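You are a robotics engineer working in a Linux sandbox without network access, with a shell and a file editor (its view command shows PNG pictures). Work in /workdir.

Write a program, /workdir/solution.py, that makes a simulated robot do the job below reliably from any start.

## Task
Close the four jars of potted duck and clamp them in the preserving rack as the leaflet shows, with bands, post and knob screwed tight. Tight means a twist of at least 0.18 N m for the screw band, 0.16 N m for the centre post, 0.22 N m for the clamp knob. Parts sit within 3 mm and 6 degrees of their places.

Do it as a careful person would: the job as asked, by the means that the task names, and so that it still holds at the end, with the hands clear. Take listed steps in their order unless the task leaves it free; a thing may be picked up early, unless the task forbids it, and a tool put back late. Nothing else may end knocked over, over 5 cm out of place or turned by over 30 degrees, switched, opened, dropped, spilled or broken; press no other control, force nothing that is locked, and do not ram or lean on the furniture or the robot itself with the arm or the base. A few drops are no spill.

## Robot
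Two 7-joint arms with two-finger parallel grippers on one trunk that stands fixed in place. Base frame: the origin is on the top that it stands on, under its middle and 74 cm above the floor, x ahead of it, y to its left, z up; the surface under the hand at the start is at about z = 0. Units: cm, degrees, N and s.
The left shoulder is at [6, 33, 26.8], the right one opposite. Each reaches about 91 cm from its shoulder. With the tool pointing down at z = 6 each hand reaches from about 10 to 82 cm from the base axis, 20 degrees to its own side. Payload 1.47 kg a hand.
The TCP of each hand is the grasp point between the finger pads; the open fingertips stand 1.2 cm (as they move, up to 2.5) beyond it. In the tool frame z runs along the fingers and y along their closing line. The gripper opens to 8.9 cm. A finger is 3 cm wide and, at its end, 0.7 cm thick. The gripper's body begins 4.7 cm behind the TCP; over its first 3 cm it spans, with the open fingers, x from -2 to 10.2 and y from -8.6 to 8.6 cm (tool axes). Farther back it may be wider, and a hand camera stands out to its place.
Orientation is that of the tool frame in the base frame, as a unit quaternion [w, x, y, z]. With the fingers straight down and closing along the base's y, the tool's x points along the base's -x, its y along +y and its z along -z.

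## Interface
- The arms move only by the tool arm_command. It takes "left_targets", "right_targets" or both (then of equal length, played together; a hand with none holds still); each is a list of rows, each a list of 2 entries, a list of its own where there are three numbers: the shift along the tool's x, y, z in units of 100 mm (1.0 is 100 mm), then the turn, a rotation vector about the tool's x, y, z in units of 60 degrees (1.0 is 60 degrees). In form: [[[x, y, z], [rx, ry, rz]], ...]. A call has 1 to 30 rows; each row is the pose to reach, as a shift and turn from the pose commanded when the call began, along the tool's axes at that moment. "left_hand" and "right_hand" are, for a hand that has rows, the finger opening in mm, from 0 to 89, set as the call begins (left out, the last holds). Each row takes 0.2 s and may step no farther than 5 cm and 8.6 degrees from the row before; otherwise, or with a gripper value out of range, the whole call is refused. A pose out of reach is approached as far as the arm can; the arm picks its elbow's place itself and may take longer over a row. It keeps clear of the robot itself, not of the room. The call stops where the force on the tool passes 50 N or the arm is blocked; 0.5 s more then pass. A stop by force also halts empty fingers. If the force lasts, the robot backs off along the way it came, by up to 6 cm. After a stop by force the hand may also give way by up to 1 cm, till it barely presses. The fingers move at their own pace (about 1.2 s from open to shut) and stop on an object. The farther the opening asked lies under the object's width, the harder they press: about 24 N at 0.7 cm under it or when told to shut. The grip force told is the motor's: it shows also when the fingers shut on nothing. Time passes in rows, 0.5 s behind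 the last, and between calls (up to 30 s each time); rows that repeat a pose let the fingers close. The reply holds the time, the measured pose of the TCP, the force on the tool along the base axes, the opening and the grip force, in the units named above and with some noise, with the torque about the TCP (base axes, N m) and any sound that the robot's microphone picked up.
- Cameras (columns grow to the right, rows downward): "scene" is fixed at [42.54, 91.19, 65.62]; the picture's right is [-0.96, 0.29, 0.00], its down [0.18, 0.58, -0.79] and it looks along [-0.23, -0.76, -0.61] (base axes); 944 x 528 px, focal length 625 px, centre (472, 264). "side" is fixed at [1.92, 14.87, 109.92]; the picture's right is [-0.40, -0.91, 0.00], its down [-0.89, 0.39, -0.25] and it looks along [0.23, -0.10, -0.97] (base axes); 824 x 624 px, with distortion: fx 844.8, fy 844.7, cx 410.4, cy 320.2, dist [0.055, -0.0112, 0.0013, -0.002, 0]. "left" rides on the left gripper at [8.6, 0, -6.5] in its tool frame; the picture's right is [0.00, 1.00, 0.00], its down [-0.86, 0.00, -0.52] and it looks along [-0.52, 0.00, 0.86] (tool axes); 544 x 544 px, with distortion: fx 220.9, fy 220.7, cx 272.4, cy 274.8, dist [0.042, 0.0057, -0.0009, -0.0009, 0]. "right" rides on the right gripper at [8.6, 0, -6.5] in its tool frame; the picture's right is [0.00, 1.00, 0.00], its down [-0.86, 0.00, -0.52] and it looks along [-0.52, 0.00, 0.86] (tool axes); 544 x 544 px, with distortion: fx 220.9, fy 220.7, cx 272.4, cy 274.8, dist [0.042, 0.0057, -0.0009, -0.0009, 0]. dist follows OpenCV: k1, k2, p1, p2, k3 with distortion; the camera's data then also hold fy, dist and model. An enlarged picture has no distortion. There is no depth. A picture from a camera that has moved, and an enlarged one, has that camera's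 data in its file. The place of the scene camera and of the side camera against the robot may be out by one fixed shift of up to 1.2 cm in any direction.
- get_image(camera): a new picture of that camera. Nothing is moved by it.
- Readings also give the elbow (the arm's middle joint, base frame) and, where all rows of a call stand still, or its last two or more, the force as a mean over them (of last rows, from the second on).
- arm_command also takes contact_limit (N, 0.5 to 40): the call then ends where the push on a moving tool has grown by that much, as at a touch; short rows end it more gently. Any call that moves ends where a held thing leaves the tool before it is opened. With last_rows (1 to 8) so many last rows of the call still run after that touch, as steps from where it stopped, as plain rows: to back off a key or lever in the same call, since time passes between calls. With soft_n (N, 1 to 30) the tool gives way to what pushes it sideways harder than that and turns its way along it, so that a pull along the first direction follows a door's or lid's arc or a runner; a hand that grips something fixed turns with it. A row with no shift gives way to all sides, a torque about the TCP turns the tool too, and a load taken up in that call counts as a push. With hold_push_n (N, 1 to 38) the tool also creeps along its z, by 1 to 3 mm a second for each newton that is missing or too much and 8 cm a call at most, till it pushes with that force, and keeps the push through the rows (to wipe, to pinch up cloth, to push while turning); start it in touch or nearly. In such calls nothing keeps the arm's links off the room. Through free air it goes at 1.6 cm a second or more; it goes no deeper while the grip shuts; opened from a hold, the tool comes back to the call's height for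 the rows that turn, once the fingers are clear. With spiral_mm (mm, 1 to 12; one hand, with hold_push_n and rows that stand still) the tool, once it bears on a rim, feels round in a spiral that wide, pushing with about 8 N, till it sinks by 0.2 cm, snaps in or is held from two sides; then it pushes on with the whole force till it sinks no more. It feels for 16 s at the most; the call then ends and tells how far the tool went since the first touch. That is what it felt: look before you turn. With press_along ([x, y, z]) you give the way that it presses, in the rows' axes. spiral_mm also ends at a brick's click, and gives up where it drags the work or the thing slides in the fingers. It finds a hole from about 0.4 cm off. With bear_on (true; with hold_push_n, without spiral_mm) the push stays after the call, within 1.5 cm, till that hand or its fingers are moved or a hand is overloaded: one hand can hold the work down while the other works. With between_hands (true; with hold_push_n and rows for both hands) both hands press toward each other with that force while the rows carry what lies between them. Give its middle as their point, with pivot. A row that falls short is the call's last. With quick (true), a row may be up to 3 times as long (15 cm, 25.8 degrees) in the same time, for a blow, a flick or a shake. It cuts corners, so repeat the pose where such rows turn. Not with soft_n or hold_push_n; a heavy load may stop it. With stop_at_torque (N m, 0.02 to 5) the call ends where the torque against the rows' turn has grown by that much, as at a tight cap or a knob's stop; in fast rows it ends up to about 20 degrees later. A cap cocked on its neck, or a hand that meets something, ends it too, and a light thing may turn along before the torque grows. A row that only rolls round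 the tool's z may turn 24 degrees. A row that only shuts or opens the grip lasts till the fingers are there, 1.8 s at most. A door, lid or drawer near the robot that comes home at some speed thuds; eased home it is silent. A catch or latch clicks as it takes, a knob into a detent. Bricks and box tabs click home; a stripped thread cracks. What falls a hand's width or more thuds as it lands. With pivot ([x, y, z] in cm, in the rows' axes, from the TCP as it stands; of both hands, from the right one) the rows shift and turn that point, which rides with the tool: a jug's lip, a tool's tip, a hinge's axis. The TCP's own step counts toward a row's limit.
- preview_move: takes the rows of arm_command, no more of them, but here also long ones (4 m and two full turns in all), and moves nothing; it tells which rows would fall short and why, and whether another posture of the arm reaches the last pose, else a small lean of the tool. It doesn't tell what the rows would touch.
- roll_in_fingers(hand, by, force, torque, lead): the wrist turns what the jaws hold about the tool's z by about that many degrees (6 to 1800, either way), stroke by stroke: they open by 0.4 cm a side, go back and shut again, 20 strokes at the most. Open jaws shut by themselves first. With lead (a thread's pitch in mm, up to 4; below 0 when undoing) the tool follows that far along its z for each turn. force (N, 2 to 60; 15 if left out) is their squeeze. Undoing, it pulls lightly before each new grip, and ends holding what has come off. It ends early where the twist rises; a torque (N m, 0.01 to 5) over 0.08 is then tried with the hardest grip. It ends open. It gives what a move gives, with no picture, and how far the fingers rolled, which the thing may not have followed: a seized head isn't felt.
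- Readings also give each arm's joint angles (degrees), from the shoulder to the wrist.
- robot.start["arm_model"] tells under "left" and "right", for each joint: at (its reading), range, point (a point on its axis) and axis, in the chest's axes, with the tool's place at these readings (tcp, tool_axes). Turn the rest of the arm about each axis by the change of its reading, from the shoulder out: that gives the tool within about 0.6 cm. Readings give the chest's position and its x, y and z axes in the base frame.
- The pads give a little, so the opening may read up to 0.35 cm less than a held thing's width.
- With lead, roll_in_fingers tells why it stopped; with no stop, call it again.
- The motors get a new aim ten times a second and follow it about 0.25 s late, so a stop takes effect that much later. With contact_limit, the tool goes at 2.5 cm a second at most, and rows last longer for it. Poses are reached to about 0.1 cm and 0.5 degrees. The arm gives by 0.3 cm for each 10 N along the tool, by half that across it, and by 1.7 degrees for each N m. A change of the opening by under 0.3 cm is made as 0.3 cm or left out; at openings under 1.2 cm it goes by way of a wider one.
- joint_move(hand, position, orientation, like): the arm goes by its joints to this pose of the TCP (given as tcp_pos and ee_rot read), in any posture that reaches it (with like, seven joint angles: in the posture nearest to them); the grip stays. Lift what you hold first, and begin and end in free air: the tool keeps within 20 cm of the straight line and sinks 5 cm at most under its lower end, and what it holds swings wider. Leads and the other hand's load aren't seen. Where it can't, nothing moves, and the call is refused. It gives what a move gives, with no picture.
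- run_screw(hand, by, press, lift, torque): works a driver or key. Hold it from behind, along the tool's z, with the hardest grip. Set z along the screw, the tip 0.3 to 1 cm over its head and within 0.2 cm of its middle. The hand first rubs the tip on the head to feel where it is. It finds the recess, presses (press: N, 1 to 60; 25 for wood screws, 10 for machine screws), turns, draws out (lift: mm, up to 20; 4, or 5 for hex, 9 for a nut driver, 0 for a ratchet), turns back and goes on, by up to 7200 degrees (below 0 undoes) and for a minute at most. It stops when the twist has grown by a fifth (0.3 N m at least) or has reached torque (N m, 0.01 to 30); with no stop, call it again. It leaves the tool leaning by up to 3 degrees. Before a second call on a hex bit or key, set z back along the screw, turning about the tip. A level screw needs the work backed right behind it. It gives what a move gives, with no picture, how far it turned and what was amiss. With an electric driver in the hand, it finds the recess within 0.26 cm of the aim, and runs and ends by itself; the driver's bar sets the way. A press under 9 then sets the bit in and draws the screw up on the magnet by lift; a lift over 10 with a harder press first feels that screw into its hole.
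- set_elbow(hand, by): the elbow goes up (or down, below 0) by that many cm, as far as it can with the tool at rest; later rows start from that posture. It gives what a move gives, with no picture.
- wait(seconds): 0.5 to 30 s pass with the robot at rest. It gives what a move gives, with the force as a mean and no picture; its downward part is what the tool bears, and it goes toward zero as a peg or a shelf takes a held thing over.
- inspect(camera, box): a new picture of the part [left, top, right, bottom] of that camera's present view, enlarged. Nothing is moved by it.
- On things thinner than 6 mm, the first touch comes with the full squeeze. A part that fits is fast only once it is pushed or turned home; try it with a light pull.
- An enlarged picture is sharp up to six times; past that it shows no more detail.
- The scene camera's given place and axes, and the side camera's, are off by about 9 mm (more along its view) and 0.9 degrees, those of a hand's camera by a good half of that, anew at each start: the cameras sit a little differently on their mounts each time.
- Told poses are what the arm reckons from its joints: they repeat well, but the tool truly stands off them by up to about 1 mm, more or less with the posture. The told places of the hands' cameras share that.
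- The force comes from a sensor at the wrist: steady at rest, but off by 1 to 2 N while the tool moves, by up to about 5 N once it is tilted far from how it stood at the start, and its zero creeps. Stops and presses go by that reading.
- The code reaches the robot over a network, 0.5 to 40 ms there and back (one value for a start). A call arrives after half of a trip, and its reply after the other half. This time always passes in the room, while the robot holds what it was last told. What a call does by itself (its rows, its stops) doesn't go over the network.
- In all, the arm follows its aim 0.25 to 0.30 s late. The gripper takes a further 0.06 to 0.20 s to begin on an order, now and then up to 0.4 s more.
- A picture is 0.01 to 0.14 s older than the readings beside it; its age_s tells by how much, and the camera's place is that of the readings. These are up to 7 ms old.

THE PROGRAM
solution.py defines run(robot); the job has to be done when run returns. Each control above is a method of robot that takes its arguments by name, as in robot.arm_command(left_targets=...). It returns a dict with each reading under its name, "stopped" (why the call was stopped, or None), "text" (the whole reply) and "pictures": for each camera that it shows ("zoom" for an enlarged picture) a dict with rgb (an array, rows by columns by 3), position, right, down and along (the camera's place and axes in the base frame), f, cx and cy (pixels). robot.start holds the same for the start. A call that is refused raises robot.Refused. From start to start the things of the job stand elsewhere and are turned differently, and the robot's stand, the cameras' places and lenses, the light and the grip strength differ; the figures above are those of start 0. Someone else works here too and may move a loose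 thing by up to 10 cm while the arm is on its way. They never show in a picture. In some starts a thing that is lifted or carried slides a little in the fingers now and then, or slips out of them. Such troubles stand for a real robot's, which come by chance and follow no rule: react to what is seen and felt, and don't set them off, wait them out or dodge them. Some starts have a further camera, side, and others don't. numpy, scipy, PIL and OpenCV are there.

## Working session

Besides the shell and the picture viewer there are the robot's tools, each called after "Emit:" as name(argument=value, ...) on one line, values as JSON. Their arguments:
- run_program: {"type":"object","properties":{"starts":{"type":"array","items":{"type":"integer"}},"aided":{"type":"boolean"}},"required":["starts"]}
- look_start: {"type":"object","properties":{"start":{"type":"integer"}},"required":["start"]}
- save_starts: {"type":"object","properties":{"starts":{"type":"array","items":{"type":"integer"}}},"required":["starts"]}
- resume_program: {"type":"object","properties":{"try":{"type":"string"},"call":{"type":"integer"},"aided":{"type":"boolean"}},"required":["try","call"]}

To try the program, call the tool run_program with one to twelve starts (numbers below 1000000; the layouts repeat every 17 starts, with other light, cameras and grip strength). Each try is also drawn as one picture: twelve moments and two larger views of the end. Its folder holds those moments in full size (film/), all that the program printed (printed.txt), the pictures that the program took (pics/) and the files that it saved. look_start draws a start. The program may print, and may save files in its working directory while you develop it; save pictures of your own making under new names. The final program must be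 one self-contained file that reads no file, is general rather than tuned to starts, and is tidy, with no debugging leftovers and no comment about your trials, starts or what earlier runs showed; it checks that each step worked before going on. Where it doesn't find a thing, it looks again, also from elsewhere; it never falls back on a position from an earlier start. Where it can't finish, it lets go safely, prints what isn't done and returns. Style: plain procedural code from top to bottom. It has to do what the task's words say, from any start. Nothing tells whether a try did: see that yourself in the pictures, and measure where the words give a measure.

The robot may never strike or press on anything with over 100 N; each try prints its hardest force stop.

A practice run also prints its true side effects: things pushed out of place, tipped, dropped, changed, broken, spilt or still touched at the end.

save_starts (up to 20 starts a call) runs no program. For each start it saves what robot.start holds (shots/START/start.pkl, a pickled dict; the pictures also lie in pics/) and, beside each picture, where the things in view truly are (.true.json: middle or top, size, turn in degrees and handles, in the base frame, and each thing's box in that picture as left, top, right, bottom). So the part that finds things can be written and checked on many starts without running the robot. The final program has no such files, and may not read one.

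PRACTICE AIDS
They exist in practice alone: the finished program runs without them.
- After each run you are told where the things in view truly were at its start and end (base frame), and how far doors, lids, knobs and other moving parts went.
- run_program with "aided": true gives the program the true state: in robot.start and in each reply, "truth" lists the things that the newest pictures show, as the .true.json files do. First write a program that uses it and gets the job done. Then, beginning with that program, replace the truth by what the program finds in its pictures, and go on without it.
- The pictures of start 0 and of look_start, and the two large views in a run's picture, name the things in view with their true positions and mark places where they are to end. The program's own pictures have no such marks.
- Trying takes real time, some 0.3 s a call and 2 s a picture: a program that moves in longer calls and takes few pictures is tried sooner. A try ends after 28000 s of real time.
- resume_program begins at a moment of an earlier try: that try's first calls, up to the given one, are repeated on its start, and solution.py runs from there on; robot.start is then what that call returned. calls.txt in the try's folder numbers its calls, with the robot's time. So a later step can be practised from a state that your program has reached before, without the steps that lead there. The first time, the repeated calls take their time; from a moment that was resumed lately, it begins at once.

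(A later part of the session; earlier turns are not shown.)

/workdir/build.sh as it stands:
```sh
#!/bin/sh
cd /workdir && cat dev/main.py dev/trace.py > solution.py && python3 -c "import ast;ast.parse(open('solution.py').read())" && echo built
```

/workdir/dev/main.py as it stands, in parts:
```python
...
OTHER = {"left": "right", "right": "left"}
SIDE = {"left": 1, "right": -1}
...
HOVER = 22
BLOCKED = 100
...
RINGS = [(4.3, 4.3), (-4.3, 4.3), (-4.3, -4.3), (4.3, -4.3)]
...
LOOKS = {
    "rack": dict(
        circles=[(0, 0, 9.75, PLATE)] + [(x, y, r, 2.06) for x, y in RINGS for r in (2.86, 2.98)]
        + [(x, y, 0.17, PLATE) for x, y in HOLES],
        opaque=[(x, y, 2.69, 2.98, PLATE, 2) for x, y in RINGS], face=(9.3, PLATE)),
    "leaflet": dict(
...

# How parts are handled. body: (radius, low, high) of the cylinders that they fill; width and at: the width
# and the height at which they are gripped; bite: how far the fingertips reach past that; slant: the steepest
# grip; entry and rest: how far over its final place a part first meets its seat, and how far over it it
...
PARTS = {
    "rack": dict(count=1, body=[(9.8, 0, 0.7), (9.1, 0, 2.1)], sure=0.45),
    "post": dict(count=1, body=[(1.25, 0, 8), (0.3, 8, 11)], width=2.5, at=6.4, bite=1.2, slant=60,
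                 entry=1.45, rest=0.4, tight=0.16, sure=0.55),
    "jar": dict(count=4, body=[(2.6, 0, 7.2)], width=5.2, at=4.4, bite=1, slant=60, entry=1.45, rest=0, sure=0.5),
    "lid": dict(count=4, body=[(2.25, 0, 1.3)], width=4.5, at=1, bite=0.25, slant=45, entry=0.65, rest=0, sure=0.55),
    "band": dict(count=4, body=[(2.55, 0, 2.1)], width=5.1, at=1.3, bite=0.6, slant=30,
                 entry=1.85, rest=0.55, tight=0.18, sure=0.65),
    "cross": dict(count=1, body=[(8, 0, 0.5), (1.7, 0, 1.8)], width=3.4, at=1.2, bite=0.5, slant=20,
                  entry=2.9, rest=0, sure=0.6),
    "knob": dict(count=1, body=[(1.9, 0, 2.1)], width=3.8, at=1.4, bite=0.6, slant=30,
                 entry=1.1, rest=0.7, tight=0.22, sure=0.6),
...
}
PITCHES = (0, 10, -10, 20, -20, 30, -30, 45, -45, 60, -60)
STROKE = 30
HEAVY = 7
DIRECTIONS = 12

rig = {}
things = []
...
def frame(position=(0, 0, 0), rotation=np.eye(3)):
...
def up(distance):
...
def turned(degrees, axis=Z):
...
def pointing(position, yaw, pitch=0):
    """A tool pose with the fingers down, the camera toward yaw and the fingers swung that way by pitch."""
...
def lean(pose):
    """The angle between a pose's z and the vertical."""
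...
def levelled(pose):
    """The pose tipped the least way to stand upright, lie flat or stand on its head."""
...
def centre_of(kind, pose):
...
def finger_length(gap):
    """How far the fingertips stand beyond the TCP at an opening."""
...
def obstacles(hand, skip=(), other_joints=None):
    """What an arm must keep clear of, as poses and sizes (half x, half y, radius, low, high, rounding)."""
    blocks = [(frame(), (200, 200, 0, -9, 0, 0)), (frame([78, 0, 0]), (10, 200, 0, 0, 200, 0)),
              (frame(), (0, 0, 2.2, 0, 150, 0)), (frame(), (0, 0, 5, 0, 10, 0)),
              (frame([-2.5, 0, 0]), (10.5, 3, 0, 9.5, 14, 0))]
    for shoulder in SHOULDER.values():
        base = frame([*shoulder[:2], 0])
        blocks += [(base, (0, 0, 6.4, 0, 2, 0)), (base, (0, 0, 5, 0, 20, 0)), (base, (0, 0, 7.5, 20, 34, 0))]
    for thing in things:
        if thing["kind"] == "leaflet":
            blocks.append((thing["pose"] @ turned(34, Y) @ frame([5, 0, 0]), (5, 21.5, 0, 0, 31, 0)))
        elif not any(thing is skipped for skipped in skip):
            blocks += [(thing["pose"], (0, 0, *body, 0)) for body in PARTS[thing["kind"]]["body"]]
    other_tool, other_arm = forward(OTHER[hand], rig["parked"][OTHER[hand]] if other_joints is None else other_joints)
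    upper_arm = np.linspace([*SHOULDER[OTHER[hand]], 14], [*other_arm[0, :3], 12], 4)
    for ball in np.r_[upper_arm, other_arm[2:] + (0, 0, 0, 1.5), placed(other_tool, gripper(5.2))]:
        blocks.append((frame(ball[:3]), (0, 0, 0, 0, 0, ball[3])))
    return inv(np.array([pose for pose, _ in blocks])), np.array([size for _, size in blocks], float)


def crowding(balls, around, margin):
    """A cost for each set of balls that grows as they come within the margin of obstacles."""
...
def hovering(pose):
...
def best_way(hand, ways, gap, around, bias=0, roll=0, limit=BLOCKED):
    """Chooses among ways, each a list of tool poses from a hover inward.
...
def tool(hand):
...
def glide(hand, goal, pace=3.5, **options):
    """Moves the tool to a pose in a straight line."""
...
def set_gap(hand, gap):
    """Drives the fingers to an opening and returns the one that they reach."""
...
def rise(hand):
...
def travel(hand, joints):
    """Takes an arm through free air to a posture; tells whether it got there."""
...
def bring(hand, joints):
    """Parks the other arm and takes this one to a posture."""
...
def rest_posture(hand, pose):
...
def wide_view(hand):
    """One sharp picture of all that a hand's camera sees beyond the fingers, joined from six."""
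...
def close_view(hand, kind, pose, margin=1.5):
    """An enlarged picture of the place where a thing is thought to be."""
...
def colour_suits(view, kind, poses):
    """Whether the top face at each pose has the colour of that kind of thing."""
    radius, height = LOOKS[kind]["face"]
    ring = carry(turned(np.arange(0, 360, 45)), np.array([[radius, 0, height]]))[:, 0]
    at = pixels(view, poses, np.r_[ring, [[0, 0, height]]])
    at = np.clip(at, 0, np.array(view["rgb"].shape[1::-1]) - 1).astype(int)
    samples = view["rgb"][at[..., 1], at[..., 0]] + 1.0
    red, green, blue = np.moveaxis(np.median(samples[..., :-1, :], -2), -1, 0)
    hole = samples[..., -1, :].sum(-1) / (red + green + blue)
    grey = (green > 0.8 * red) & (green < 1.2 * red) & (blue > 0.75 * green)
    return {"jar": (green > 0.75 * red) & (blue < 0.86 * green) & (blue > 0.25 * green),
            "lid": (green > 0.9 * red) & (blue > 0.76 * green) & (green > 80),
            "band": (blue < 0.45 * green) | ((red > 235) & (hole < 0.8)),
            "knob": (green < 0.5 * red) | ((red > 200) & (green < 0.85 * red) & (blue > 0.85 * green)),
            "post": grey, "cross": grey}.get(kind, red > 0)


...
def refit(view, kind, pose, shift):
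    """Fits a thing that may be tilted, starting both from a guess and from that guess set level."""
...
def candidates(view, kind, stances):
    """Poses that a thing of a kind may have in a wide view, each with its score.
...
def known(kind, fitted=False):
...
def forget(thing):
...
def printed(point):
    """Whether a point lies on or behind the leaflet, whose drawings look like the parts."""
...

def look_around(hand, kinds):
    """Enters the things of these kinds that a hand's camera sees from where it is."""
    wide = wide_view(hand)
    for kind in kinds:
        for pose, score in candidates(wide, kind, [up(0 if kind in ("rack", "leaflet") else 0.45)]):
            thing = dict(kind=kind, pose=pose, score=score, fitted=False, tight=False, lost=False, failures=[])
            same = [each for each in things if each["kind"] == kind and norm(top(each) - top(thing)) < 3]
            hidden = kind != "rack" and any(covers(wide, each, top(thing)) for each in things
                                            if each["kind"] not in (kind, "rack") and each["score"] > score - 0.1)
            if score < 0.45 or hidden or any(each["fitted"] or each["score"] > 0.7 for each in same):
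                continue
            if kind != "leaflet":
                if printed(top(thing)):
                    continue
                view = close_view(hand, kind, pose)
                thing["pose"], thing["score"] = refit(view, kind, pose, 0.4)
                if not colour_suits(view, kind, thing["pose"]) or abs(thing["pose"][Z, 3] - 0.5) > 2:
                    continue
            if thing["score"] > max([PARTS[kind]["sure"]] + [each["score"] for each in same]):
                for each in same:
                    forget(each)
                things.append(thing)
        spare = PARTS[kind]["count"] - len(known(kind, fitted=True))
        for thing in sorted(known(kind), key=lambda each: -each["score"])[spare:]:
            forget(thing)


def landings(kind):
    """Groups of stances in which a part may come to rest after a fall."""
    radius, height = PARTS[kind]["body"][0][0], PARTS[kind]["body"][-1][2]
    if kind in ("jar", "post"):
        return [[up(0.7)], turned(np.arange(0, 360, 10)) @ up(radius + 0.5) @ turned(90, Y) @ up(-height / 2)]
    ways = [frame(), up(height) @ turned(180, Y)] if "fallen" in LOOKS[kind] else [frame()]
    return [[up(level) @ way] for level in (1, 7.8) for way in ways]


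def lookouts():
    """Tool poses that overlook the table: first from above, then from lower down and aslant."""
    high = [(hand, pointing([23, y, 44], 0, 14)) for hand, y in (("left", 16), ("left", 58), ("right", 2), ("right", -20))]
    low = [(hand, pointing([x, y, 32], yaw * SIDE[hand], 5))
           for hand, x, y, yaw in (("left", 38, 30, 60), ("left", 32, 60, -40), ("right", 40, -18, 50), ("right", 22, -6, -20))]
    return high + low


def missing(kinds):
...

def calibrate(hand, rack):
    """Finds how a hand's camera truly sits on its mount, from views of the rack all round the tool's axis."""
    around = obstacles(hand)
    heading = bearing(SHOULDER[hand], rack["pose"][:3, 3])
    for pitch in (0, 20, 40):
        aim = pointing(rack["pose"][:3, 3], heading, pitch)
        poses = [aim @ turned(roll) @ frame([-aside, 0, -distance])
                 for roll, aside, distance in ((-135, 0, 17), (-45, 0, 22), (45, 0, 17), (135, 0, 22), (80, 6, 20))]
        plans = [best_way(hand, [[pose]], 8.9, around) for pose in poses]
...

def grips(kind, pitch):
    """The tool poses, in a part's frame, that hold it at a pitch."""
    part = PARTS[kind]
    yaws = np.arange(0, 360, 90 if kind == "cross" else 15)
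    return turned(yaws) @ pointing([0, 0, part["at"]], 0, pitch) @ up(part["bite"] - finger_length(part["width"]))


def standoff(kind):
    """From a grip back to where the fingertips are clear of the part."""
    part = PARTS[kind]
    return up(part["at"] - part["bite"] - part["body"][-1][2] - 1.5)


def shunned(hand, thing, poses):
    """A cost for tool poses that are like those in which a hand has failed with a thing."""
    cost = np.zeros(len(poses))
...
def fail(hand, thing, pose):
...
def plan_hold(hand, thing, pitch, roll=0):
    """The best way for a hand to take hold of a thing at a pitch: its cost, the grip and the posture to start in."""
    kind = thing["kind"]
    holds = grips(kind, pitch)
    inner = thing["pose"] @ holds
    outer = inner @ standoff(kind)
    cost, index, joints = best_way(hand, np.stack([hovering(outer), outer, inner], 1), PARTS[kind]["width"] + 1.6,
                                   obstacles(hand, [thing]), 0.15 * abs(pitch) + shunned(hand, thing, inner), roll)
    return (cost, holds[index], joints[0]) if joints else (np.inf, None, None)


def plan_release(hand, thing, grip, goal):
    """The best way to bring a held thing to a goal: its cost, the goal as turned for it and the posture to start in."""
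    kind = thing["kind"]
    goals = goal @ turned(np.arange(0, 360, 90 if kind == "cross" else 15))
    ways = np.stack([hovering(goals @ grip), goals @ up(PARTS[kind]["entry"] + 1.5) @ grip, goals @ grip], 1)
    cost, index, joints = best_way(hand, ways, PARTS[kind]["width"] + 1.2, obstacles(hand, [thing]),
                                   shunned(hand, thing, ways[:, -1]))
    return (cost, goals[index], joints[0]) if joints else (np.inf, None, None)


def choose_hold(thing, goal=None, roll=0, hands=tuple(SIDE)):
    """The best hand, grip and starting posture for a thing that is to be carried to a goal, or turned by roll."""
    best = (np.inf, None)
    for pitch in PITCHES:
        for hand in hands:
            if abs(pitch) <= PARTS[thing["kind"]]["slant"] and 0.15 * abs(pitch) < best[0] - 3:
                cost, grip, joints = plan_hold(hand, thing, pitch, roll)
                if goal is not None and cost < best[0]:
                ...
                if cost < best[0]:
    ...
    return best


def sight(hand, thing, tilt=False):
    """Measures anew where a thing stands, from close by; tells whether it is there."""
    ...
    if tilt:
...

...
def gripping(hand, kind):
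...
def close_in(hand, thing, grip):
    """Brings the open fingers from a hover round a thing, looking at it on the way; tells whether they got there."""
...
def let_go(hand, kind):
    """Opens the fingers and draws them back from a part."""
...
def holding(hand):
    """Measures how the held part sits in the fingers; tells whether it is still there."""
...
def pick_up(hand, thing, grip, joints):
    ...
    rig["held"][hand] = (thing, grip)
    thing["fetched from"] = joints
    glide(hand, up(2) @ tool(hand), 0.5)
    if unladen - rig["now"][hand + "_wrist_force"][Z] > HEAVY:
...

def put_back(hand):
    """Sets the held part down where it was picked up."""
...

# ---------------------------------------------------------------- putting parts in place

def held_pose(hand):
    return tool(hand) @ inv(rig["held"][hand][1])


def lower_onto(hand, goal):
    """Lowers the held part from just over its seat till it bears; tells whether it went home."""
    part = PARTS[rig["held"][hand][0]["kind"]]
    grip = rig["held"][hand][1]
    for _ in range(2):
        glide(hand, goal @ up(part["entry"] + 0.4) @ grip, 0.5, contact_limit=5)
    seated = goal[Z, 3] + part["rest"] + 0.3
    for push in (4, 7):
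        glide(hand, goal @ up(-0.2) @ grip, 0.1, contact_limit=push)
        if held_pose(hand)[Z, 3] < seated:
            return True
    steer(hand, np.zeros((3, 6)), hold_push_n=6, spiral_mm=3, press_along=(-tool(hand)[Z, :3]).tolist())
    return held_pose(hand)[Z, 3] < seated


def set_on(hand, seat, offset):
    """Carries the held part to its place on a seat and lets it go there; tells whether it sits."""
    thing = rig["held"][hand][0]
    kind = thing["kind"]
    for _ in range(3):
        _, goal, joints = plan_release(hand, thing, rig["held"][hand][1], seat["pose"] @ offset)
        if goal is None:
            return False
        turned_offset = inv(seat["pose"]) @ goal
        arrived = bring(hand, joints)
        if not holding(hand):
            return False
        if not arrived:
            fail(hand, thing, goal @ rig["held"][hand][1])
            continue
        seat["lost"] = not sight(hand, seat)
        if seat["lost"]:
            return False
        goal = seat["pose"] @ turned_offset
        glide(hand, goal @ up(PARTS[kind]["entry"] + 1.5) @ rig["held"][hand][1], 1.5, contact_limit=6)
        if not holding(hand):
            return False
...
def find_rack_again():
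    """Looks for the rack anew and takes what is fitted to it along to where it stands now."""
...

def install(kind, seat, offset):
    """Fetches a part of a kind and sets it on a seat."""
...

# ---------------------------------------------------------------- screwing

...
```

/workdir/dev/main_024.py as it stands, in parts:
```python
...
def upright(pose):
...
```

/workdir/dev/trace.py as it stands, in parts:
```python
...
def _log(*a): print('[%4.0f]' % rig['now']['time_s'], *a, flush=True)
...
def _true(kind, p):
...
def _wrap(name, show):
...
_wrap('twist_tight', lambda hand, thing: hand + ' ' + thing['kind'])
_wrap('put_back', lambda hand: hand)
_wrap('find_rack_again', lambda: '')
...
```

View /workdir/v/m1.png

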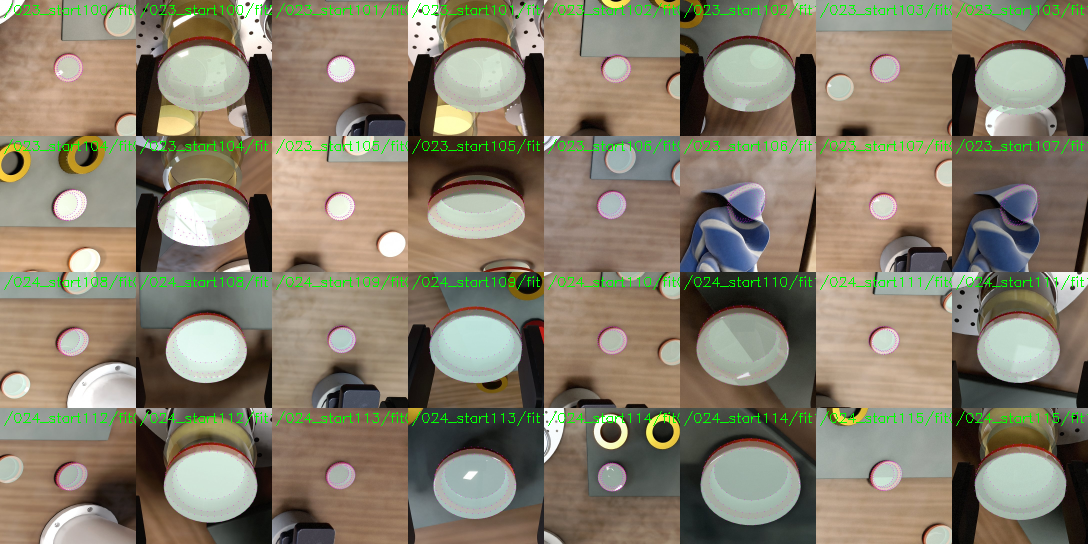

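```bash
cd /workdir; python3 - <<'E'
s=open('dev/main.py').read()
def rep(a,b,n=1):
    global s
    assert s.count(a)==n,(s.count(a),a)
    s=s.replace(a,b)
def cut(a,b,new):
    global s
    i=s.index(a); j=s.index(b,i); s=s[:i]+new+s[j:]
# parts
rep('body=[(9.8, 0, 0.7), (9.1, 0, 2.1)]','body=[(9.8, 0, 0.7)]')
rep('width=5.2, at=4.4, bite=1,','width=5.2, at=4.4, bite=1.6,')
rep('at=1, bite=0.25,','at=1, bite=0.5,')
rep('at=1.3, bite=0.6,','at=1.3, bite=1,')
rep('at=1.2, bite=0.5,','at=1.2, bite=0.55,')
rep('at=1.4, bite=0.6,','at=1.4, bite=1,')
rep('''PITCHES = (0, 10, -10, 20, -20, 30, -30, 45, -45, 60, -60)
''','''PITCHES = (0, 10, -10, 20, -20, 30, -30, 45, -45, 60, -60)
STEEP_PITCHES = (180, 165, -165, 150, -150, 120, -120, 90, -90)
MEETING = (38, 0, 27)
''')
rep('''            blocks += [(thing["pose"], (0, 0, *body, 0)) for body in PARTS[thing["kind"]]["body"]]
''','''            blocks += [(thing["pose"], (0, 0, *body, 0)) for body in PARTS[thing["kind"]]["body"]]
        if thing["kind"] == "rack":
            blocks += [(thing["pose"] @ frame([x, y, 0]), (0, 0, 3, 0, 2.1, 0)) for x, y in RINGS]
''')
# colour
rep('''    """Whether the top face at each pose has the colour of that kind of thing."""
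    radius, height = LOOKS[kind]["face"]
''','''    """Whether the face that shows at each pose has the colour of that kind of thing."""
    kind = "seal" if kind == "lid" and (poses[..., Z, Z] < 0).all() else kind
    radius, height = SEAL if kind == "seal" else LOOKS[kind]["face"]
''')
rep('''            "band": (blue < 0.45''','''            "seal": (green < 0.68 * red) & (blue < 0.45 * red),
            "band": (blue < 0.45''')
rep('''
# How parts are handled.''','''SEAL = (2.06, 0.62)

# How parts are handled.''')
# search
rep('''def look_around(hand, kinds):''','''def new_thing(kind, pose, score):
    return dict(kind=kind, pose=pose, score=score, fitted=False, tight=False, lost=False, failures=[])


def look_around(hand, kinds):''')
rep('''thing = dict(kind=kind, pose=pose, score=score, fitted=False, tight=False, lost=False, failures=[])
            same''','''thing = new_thing(kind, pose, score)
            same''')
i=s.index('def landings('); j=s.index('def lookouts():'); landings=s[i:j]; s=s[:i]+s[j:]
rep('''def calibrate(hand, rack):''',landings+'''def could_lie(hand, kind, pose):
    """Whether a lost part could be at a pose: in free room, and low down unless a jar bears it."""
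    centre, height = centre_of(kind, pose), PARTS[kind]["body"][-1][2]
    alike = [norm(centre_of(kind, thing["pose"]) - centre) for thing in things if thing["kind"] == kind]
    jars = [norm((thing["pose"][:3, 3] - centre)[:2]) for thing in things if thing["kind"] == "jar"]
    crown = np.array([[[*centre[:2], centre[Z] + min(0.4 * height, 1), 0.2]]])
    return (min(alike, default=9) > min(0.8 * height, 3) and crowding(crown, obstacles(hand), 1)[0] < BLOCKED
            and (centre[Z] < height / 2 + 3.5 or min(jars, default=9) < 4) and not printed(centre))


def look_for(hand, kind):
    """What a hand's camera sees that may be a lost part of a kind, however it lies."""
    wide = wide_view(hand)
    hints = [hint for stances in landings(kind) for hint in candidates(wide, kind, stances)
             if hint[1] > 0.45 and could_lie(hand, kind, hint[0])]
    finds = []
    for guess, _ in sorted(hints, key=lambda hint: -hint[1])[:8]:
        view = close_view(hand, kind, guess)
        pose, score = refit(view, kind, guess, 0.5)
        if score > PARTS[kind]["sure"] and colour_suits(view, kind, pose) and could_lie(hand, kind, pose):
            finds.append(new_thing(kind, pose, score + 0.07 * (lean(pose) > 120)))
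    return finds


def search(hand, kind):
    """Enters a part that has been moved or has fallen, looking from where a hand is and then from elsewhere."""
    rise(hand)
    glide(hand, up(HOVER + 7 - tool(hand)[Z, 3]) @ tool(hand))
    finds = look_for(hand, kind)
    for hand, pose in lookouts():
        if all(find["score"] < 0.72 for find in finds) and bring(hand, rest_posture(hand, pose)):
            finds += look_for(hand, kind)
    if finds:
        things.append(max(finds, key=lambda find: find["score"]))


def calibrate(hand, rack):''')
cut('def grips(kind, pitch):','def standoff','''def grips(kind, pitch):
    """The tool poses, in a part's frame, that hold it at a pitch, as deep as the table under it allows."""
    part = PARTS[kind]
    from_below = min(part["bite"], part["body"][-1][2] - part["at"] - 0.15)
    bite = np.interp(abs(pitch), (0, 45, 90, 180), (part["bite"], part["bite"] / 2, 0.7, from_below))
    yaws = np.arange(0, 360, 90 if kind == "cross" else 15)
    return turned(yaws) @ pointing([0, 0, part["at"]], 0, pitch) @ up(bite - finger_length(part["width"]))


def steep(grip):
    """Whether a grip is so far from a part's top that the hand could not set it upright."""
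    return lean(grip) < 105


''')
rep('''    cost, index, joints = best_way(hand, np.stack([hovering(outer), outer, inner], 1), PARTS[kind]["width"] + 1.6,
                                   obstacles(hand, [thing]), 0.15 * abs(pitch) + shunned(hand, thing, inner), roll)
''','''    bias = 0.15 * min(abs(pitch), 180 - abs(pitch)) + shunned(hand, thing, inner)
    cost, index, joints = best_way(hand, np.stack([hovering(outer), outer, inner], 1), PARTS[kind]["width"] + 1.6,
                                   obstacles(hand, [thing]), bias, roll)
''')
rep('goals @ up(PARTS[kind]["entry"] + 1.5) @ grip, goals @ grip], 1)','up(PARTS[kind]["entry"] + 1.5) @ goals @ grip, goals @ grip], 1)')
cut('def choose_hold(','def sight(','''def plan_passing(giver, thing, grip):
    """The best way to pass a held part to the other hand, which takes it from its top with the fingers crosswise.

    Returns the cost, the giver's posture, the taker's grip and the taker's posture to start in.
    """
    width, taker = PARTS[thing["kind"]]["width"], OTHER[giver]
    takes = np.array([take for take in grips(thing["kind"], 0) if abs(take[:3, Y] @ grip[:3, Y]) < 0.13])
    around = obstacles(giver, [thing])
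    best = (np.inf, None, None, None)
    for tilt in (90, 60, 30, 0):
        for pose in frame(MEETING) @ turned(SIDE[giver] * tilt, X) @ turned(np.arange(0, 360, 30)):
            cost, _, giving = best_way(giver, [[pose @ grip @ up(-8), pose @ grip]], width, around)
            if giving and cost < best[0]:
                more, index, taking = best_way(taker, np.stack([pose @ takes @ up(-9), pose @ takes], 1), width + 1.6,
                                               obstacles(taker, [thing], giving[1]))
                if taking and cost + more < best[0]:
                    best = (cost + more, giving[1], takes[index], taking[0])
    return best


def choose_hold(thing, goal):
    """The best hand, grip and starting posture for a thing that is to be carried to a goal, with their cost."""
    best = (np.inf, None)
    for pitch in PITCHES:
        for hand in SIDE:
            if abs(pitch) <= PARTS[thing["kind"]]["slant"] and 0.15 * abs(pitch) < best[0] - 3:
                cost, grip, joints = plan_hold(hand, thing, pitch)
                if cost < best[0]:
                    cost += plan_release(hand, thing, grip, goal)[0]
                if cost < best[0]:
                    best = (cost, (hand, grip, joints))
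    if best[1] is None and "fallen" in LOOKS[thing["kind"]]:
        holds = [(*plan_hold(hand, thing, pitch), hand) for pitch in STEEP_PITCHES for hand in SIDE]
        for cost, grip, joints, hand in sorted(holds, key=lambda hold: hold[0]):
            if grip is not None and plan_passing(hand, thing, grip)[0] < np.inf:
                return cost, (hand, grip, joints)
    return best


''')
rep('''    thing["fetched from"] = joints
''','')
cut('def put_back(hand):','# ---------------------------------------------------------------- putting parts','''def held_pose(hand):
    return tool(hand) @ inv(rig["held"][hand][1])


def pass_over(giver):
    """Passes a part that is held from below or from the side to the other hand; tells whether that holds it."""
    thing, grip = rig["held"][giver]
    kind, taker, lying = thing["kind"], OTHER[giver], thing["pose"]
    _, giving, take, taking = plan_passing(giver, thing, grip)
    arrived = giving is not None and bring(giver, giving)
    if not (holding(giver) and arrived):
        return False
    thing["pose"] = held_pose(giver)
    if travel(taker, taking) and close_in(taker, thing, take):
        set_gap(taker, PARTS[kind]["width"] - 0.8)
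        if gripping(taker, kind):
            rig["held"][taker] = (thing, take)
    thing["pose"] = lying
    empty = giver if rig["held"][taker] else taker
    let_go(empty, kind)
    glide(empty, tool(empty) @ up(-6), 2)
    return holding(OTHER[empty]) and empty == giver


def clear_spots(thing):
    """Places on the table with room for a part, the nearest to where it lay first."""
    spots = thing["pose"][:2, 3] + np.mgrid[-40:41:4, -60:61:4].reshape(2, -1).T
    free = (np.abs(spots[:, X] - 31) < 13) & (np.abs(spots[:, Y] - 15) < 50)
    for other in things:
        if other is not thing and PARTS[other["kind"]]["body"]:
            reach = PARTS[other["kind"]]["body"][0][0] + PARTS[thing["kind"]]["body"][0][0]
            free &= norm(spots - other["pose"][:2, 3], axis=1) > reach + 1.5
    return sorted(spots[free], key=lambda spot: norm(spot - thing["pose"][:2, 3]))


def put_down(hand):
    """Sets the held part down on a clear spot, upright if the grip allows."""
    thing, grip = rig["held"][hand]
    body = PARTS[thing["kind"]]["body"]
    stance = levelled(thing["pose"]) if steep(grip) else frame()
    height = 1 + np.interp(lean(stance), (0, 90, 180), (0, body[0][0], body[-1][2]))
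    fail(hand, thing, thing["pose"] @ grip)
    for spot in clear_spots(thing)[:60]:
        _, goal, joints = plan_release(hand, thing, grip, frame([*spot, height], stance[:3, :3]))
        if goal is not None and bring(hand, joints):
            glide(hand, up(1.5) @ goal @ grip, 1.5, contact_limit=5)
            break
    for _ in range(8):
        if not gripping(hand, thing["kind"]) or glide(hand, up(-3) @ tool(hand), 0.1, contact_limit=4):
            break
    thing["pose"], thing["lost"] = held_pose(hand), not gripping(hand, thing["kind"])
    let_go(hand, thing["kind"])


''')
rep('''# ---------------------------------------------------------------- putting parts in place

def held_pose(hand):
    return tool(hand) @ inv(rig["held"][hand][1])


''','''# ---------------------------------------------------------------- putting parts in place

''')
cut('def install(kind','# ---------------------------------------------------------------- screwing','''def next_parts(kind, goal):
    """The loose parts of a kind to choose from: first any that lie at the goal, last those elsewhere in the rack."""
    def within(distance, pose):
        return [thing for thing in known(kind) if norm((centre_of(kind, thing["pose"]) - pose[:3, 3])[:2]) < distance]

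    in_rack = [id(thing) for thing in within(9, known("rack")[0]["pose"])]
    return within(7, goal) or [thing for thing in known(kind) if id(thing) not in in_rack] or known(kind)


def install(kind, seat, offset):
    """Fetches a part of a kind and sets it on a seat."""
    hand = "left"
    for _ in range(14):
        if missing([kind]):
            search(hand, kind)
        goal = seat["pose"] @ offset
        resting = goal @ up(PARTS[kind]["rest"])
        for thing in known(kind):
            if kind != "cross" and norm((thing["pose"] - resting)[:3, 3]) < 0.45 and lean(thing["pose"]) < 5:
                thing["pose"], thing["fitted"] = resting, True
                return thing
        plans = [(*choose_hold(thing, goal), thing) for thing in next_parts(kind, goal)]
        _, plan, thing = min(plans, key=lambda each: each[0], default=(np.inf, None, None))
        if plan is None:
            raise RuntimeError(f"no {kind} is to be seen within reach")
        hand, grip, joints = plan
        if pick_up(hand, thing, grip, joints) and steep(grip):
            pass_over(hand)
            hand = OTHER[hand] if rig["held"][OTHER[hand]] else hand
        done = rig["held"][hand] and not steep(rig["held"][hand][1]) and set_on(hand, seat, offset)
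        if rig["held"][hand]:
            put_down(hand)
        if seat["lost"]:
            find_rack_again()
        if done:
            return thing
        if thing["lost"]:
            forget(thing)
    raise RuntimeError(f"the {kind} could not be put in its place")


''')
s=s.replace('put_back(','put_down(')
open('dev/main.py','w').write(s)
t=open('dev/trace.py').read()
t=t.replace("_wrap('put_back', lambda hand: hand)","_wrap('put_down', lambda hand: hand)\n_wrap('pass_over', lambda hand: hand)\n_wrap('search', lambda hand, kind: hand + ' ' + kind)\n_look_for = look_for\ndef look_for(hand, kind):\n    f = _look_for(hand, kind); _log('FINDS', hand, kind, ['%s lean %.0f %.2f %s' % (centre_of(kind, t['pose']), lean(t['pose']), t['score'], _true(kind, t['pose'])) for t in f]); return f")
open('dev/trace.py','w').write(t)
E
sed -i 's/put_back/put_down/' dev/summ.py; ./build.sh; export OMP_NUM_THREADS=1; (python3 dev/t_plan.py 0 3 5 7 9 12 13 15 > v/p_new.txt 2>&1 &); mkdir -p v/old; cp dev/main_024.py v/old/main.py; sed "s#'dev'#'v/old'#" dev/t_plan.py > v/old/t_plan.py; python3 v/old/t_plan.py 0 3 5 7 9 12 13 15 > v/p_old.txt 2>&1; sleep 5; sed 's/ [0-9]*s;/;/g; s/\[ *[-0-9. ]*\] //g' v/p_old.txt | tr -d "'" | cut -c1-150 > v/a; sed 's/ [0-9]*s;/;/g; s/\[ *[-0-9. ]*\] //g' v/p_new.txt | tr -d "'" | cut -c1-150 > v/b; paste -d'\n' v/a v/b | head -90
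```

```text
built
start 0 17

  postl c0 p0; turn [0, 0];  jarl c0 p0;  jarl c4 p0;  jarr c8 p20;  jarl c5 p20;

  lidl c3 p0;  lidl c4 p0;  lidl c7 p10;  lidr c12 p30;

  bandl c3 p0; turn [2, 2];  bandr c3 p0; turn [2, 2];  bandr c3 p0; turn [6, 2];  bandr c5 p10; turn [2, 2];

  crossl c2 p0;  knobl c4 p0; turn [0, 0];

start 3 17

  postl c1 p0; turn [1, 0];  jarl c1 p0;  jarl c0 p0;  jarl c1 p0;  jarl c6 p20;

  lidr c3 p0;  lidl c4 p0;  lidl c5 p10;  lidl c8 p10;

  bandr c3 p0; turn [3, 2];  bandl c3 p0; turn [2, 2];  bandr c4 p0; turn [2, 2];  bandl c5 p10; turn [3, 2];

  crossl c2 p0;  knobr c2 p0; turn [1, 0];

start 5 17

  postl c0 p0; turn [0, 0];  jarl c1 p0;  jarl c0 p0;  jarl c3 p10;  jarl c2 p0;

  lidl c3 p0;  lidl c4 p0;  lidl c8 p10;  lidr c9 p20;

  bandr c3 p0; turn [2, 2];  bandl c3 p0; turn [2, 3];  bandr c3 p0; turn [3, 2];  bandl c3 p0; turn [2, 2];

  crossl c2 p0;  knobl c1 p0; turn [0, 0];

start 7 17

  postl c0 p0; turn [0, 0];  jarl c0 p0;  jarl c0 p0;  jarl c1 p0;  jarl c1 p0;

  lidl c3 p0;  lidl c5 p10;  lidr c9 p20;  lidl c11 p20;

  bandr c3 p0; turn [2, 2];  bandr c3 p0; turn [3, 2];  bandl c3 p0; turn [2, inf];  bandr c3 p0; turn [2, 2];

  crossl c2 p0;  knobl c1 p0; turn [0, 0];

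start 9 17

  postl c1 p0; turn [1, 0];  jarl c2 p10;  jarl c0 p0;  jarl c0 p0;  jarl c6 p30;

  lidl c5 p10;  lidl c4 p0;  lidl c5 p10;  lidl c9 p20;

  bandr c4 p0; turn [4, 2];  bandl c3 p0; turn [2, 2];  bandl c3 p0; turn [2, 2];  bandr c5 p0; turn [6, 2];

  crossl c2 p0;  knobr c1 p0; turn [1, 0];

start 12 17

  postl c4 p0; turn [3, inf];  jarl c0 p0;  jarl c0 p0;  jarl c5 p10;  jarl c7 p10;

  lidl c3 p0;  lidl c7 p20;  lidl c9 p20;  lidl c12 p30;

  bandl c3 p0; turn [2, inf];  bandl c3 p0; turn [2, inf];  bandl c6 p10; turn [9, inf];  bandr c6 p10; turn [10, 6];

  crossl c3 p0;  knobl c2 p0; turn [1, inf];

start 13 17

  postl c0 p0; turn [0, 0];  jarl c0 p0;  jarl c1 p0;  jarr c3 p10;  jarl c5 p20;

  lidl c4 p0;  lidl c5 p10;  lidr c10 p0;  lidr c14 p30;

  bandr c3 p0; turn [5, 2];  bandr c3 p0; turn [2, 2];  bandr c3 p0; turn [3, 2];  bandr c5 p0; turn [2, 2];

  crossl c2 p0;  knobr c1 p0; turn [0, 0];

start 15 17

  postl c0 p0; turn [0, 0];  jarl c0 p0;  jarl c0 p0;  jarl c4 p0;  jarl c6 p20;

  lidl c3 p0;  lidl c4 p0;  lidl c9 p20;  lidl c10 p20;

  bandl c3 p0; turn [2, 2];  bandl c3 p0; turn [2, 2];  bandr c3 p0; turn [4, 2];  bandr c3 p0; turn [3, 2];

  crossl c2 p0;  knobl c1 p0; turn [0, 0];
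```

```bash
cd /workdir && ls && echo ---- && cat v/p_old.txt | head -40 && echo ---- && cat v/p_new.txt | head -40; ps aux | grep python | head
```

```text
build.sh
dev
montage.py
pics
runs
shots
solution.py
start0
v
----
start 0 [31.8 17. ] 17
  post[35.4 53.7] l c0 p0 1s; turn ['0', '0'];  jar[35.7 37.2] l c0 p0 7s;  jar[20.3 53.6] l c4 p0 6s;  jar[23.8 35.9] r c8 p20 10s;  jar[19.6 44.8] l c5 p20 3s;
  lid[ 21.2 -16.6] l c3 p0 11s;  lid[15.9 -2.9] l c4 p0 9s;  lid[ 13. -14.] l c7 p10 9s;  lid[  1.3 -19.5] r c12 p30 4s;
  band[ 28.9 -21. ] l c3 p0 6s; turn ['2', '2'];  band[28.2 -1. ] r c3 p0 4s; turn ['2', '2'];  band[28.2 -8.8] r c3 p0 4s; turn ['6', '2'];  band[ 40. -29.] r c5 p10 3s; turn ['2', '2'];
  cross[38.8 -6. ] l c2 p0 0s;  knob[ 27.4 -29.3] l c4 p0 1s; turn ['0', '0'];
start 3 [39.5 10.3] 17
  post[37.5 46.8] l c1 p0 1s; turn ['1', '0'];  jar[45.6 36.2] l c1 p0 5s;  jar[41.7 26.9] l c0 p0 4s;  jar[34.3 36.3] l c1 p0 4s;  jar[23.8 40.3] l c6 p20 2s;
  lid[26.2 -6. ] r c3 p0 10s;  lid[15.6 -4.7] l c4 p0 9s;  lid[ 23.2 -21.9] l c5 p10 8s;  lid[  8.9 -14.1] l c8 p10 6s;
  band[33.2 -6. ] r c3 p0 5s; turn ['3', '2'];  band[ 33.2 -21.6] l c3 p0 4s; turn ['2', '2'];  band[ 40.9 -30.7] r c4 p0 4s; turn ['2', '2'];  band[ 30.6 -32.2] l c5 p10 3s; turn ['3', '2'];
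  cross[ 43.8 -11. ] l c2 p0 0s;  knob[ 52.  -30.1] r c2 p0 1s; turn ['1', '0'];
start 5 [36.5 22.2] 17
  post[39.8 58. ] l c0 p0 1s; turn ['0', '0'];  jar[28.7 60. ] l c1 p0 3s;  jar[37.5 40.5] l c0 p0 2s;  jar[28.4 46.6] l c3 p10 2s;  jar[39.5 51. ] l c2 p0 1s;
  lid[ 26.3 -12.1] l c3 p0 11s;  lid[16.7 -5.5] l c4 p0 10s;  lid[10.8  5.1] l c8 p10 10s;  lid[  6.4 -13.7] r c9 p20 7s;
  band[ 46.4 -22.7] r c3 p0 4s; turn ['2', '2'];  band[ 33.2 -11.6] l c3 p0 3s; turn ['2', '3'];  band[ 51.8 -12.4] r c3 p0 2s; turn ['3', '2'];  band[32.6  5.9] l c3 p0 1s; turn ['2', '2'];
  cross[43.8 -1. ] l c2 p0 0s;  knob[ 35.9 -20.2] l c1 p0 1s; turn ['0', '0'];
start 7 [40.2 23.7] 17
  post[39.8 58. ] l c0 p0 1s; turn ['0', '0'];  jar[36.2 40.6] l c0 p0 3s;  jar[29.  63.2] l c0 p0 2s;  jar[28.7 49.3] l c1 p0 1s;  jar[38.8 51. ] l c1 p0 1s;
  lid[25.8 -4. ] l c3 p0 10s;  lid[ 25.9 -15.5] l c5 p10 12s;  lid[11.4  0.9] r c9 p20 7s;  lid[  8.4 -16.3] l c11 p20 5s;
  band[ 50.  -20.5] r c3 p0 3s; turn ['2', '2'];  band[33.2  4. ] r c3 p0 2s; turn ['3', '2'];  band[ 33.2 -11.6] l c3 p0 2s; turn ['2', 'inf'];  band[33.2 -3.8] r c3 p0 0s; turn ['2', '2'];
  cross[43.8 -1. ] l c2 p0 0s;  knob[ 42.1 -12. ] l c1 p0 1s; turn ['0', '0'];
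start 9 [36.7  6.4] 17
  post[39.8 43. ] l c1 p0 1s; turn ['1', '0'];  jar[31.6 32.6] l c2 p10 5s;  jar[43.7 25.6] l c0 p0 3s;  jar[42.4 34.4] l c0 p0 3s;  jar[21.2 35.4] l c6 p30 3s;
  lid[ 26.2 -26.6] l c5 p10 16s;  lid[15.3 -9.7] l c4 p0 8s;  lid[ 22.3 -20.1] l c5 p10 7s;  lid[ 22.1 -35.2] l c9 p20 5s;
  band[ 33.2 -26.6] r c4 p0 7s; turn ['4', '2'];  band[ 33.2 -11. ] l c3 p0 4s; turn ['2', '2'];  band[ 33.2 -18.8] l c3 p0 3s; turn ['2', '2'];  band[ 33.2 -34.4] r c5 p0 3s; turn ['6', '2'];
  cross[ 43.8 -16. ] l c2 p0 0s;  knob[ 43.3 -35.5] r c1 p0 1s; turn ['1', '0'];
start 12 [31. 36.] 17
  post[34.8 73. ] l c4 p0 1s; turn ['3', 'inf'];  jar[41.9 75.1] l c0 p0 2s;  jar[25.3 74.7] l c0 p0 2s;  jar[38.9 66.3] l c5 p10 5s;  jar[22.2 52.7] l c7 p10 4s;
  lid[20.1  4.9] l c3 p0 11s;  lid[21.2 19. ] l c7 p20 12s;  lid[10.8  3.6] l c9 p20 8s;  lid[ 1.1 18.1] l c12 p30 5s;
  band[28.2  3.4] l c3 p0 5s; turn ['2', 'inf'];  band[29.7 -4.3] l c3 p0 4s; turn ['2', 'inf'];  band[28.2 19. ] l c6 p10 6s; turn ['9', 'inf'];  band[28.2 11.2] r c6 p10 2s; turn ['10', '6'];
  cross[38.8 14. ] l c3 p0 0s;  knob[46.8 -7.6] l c2 p0 1s; turn ['1', 'inf'];
start 13 [34.2 13.5] 17
  post[39.8 48. ] l c0 p0 1s; turn ['0', '0'];  jar[34.1 52.9] l c0 p0 6s;  jar[35.9 37.8] l c1 p0 5s;  jar[24.5 31.6] r c3 p10 6s;  jar[21.  42.7] l c5 p20 2s;
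  lid[ 23.3 -13.2] l c4 p0 11s;  lid[ 26.2 -29.4] l c5 p10 9s;  lid[ 2.8 -9.8] r c10 p0 7s;  lid[ 12.9 -23.9] r c14 p30 3s;
  band[33.2 -6. ] r c3 p0 5s; turn ['5', '2'];  band[ 36.1 -24.4] r c3 p0 4s; turn ['2', '2'];  band[ 47.6 -22.6] r c3 p0 3s; turn ['3', '2'];  band[ 33.3 -33.8] r c5 p0 3s; turn ['2', '2'];
  cross[ 43.8 -11. ] l c2 p0 0s;  knob[ 44.7 -29.6] r c1 p0 1s; turn ['0', '0'];
start 15 [34.2 20.9] 17
  post[39.8 58. ] l c0 p0 1s; turn ['0', '0'];  jar[44.4 41.4] l c0 p0 3s;  jar[46.3 49.4] l c0 p0 3s;  jar[28.3 54.2] l c4 p0 4s;  jar[21.1 44.9] l c6 p20 2s;
  lid[25.9 -1.7] l c3 p0 8s;  lid[18.6  5.5] l c4 p0 7s;  lid[ 15.9 -21.7] l c9 p20 6s;  lid[ 8.3 -5.4] l c10 p20 3s;
  band[ 33.7 -20.5] l c3 p0 2s; turn ['2', '2'];  band[33.3  2.9] l c3 p0 2s; turn ['2', '2'];  band[33.5 -4.9] r c3 p0 1s; turn ['4', '2'];  band[ 47.4 -23.6] r c3 p0 1s; turn ['3', '2'];
  cross[44. -2.] l c2 p0 0s;  knob[ 40.9 -12.5] l c1 p0 1s; turn ['0', '0'];
----
agent     3171  0.0  0.0   4320  2696 ?        S    05:31   0:00 grep python
```

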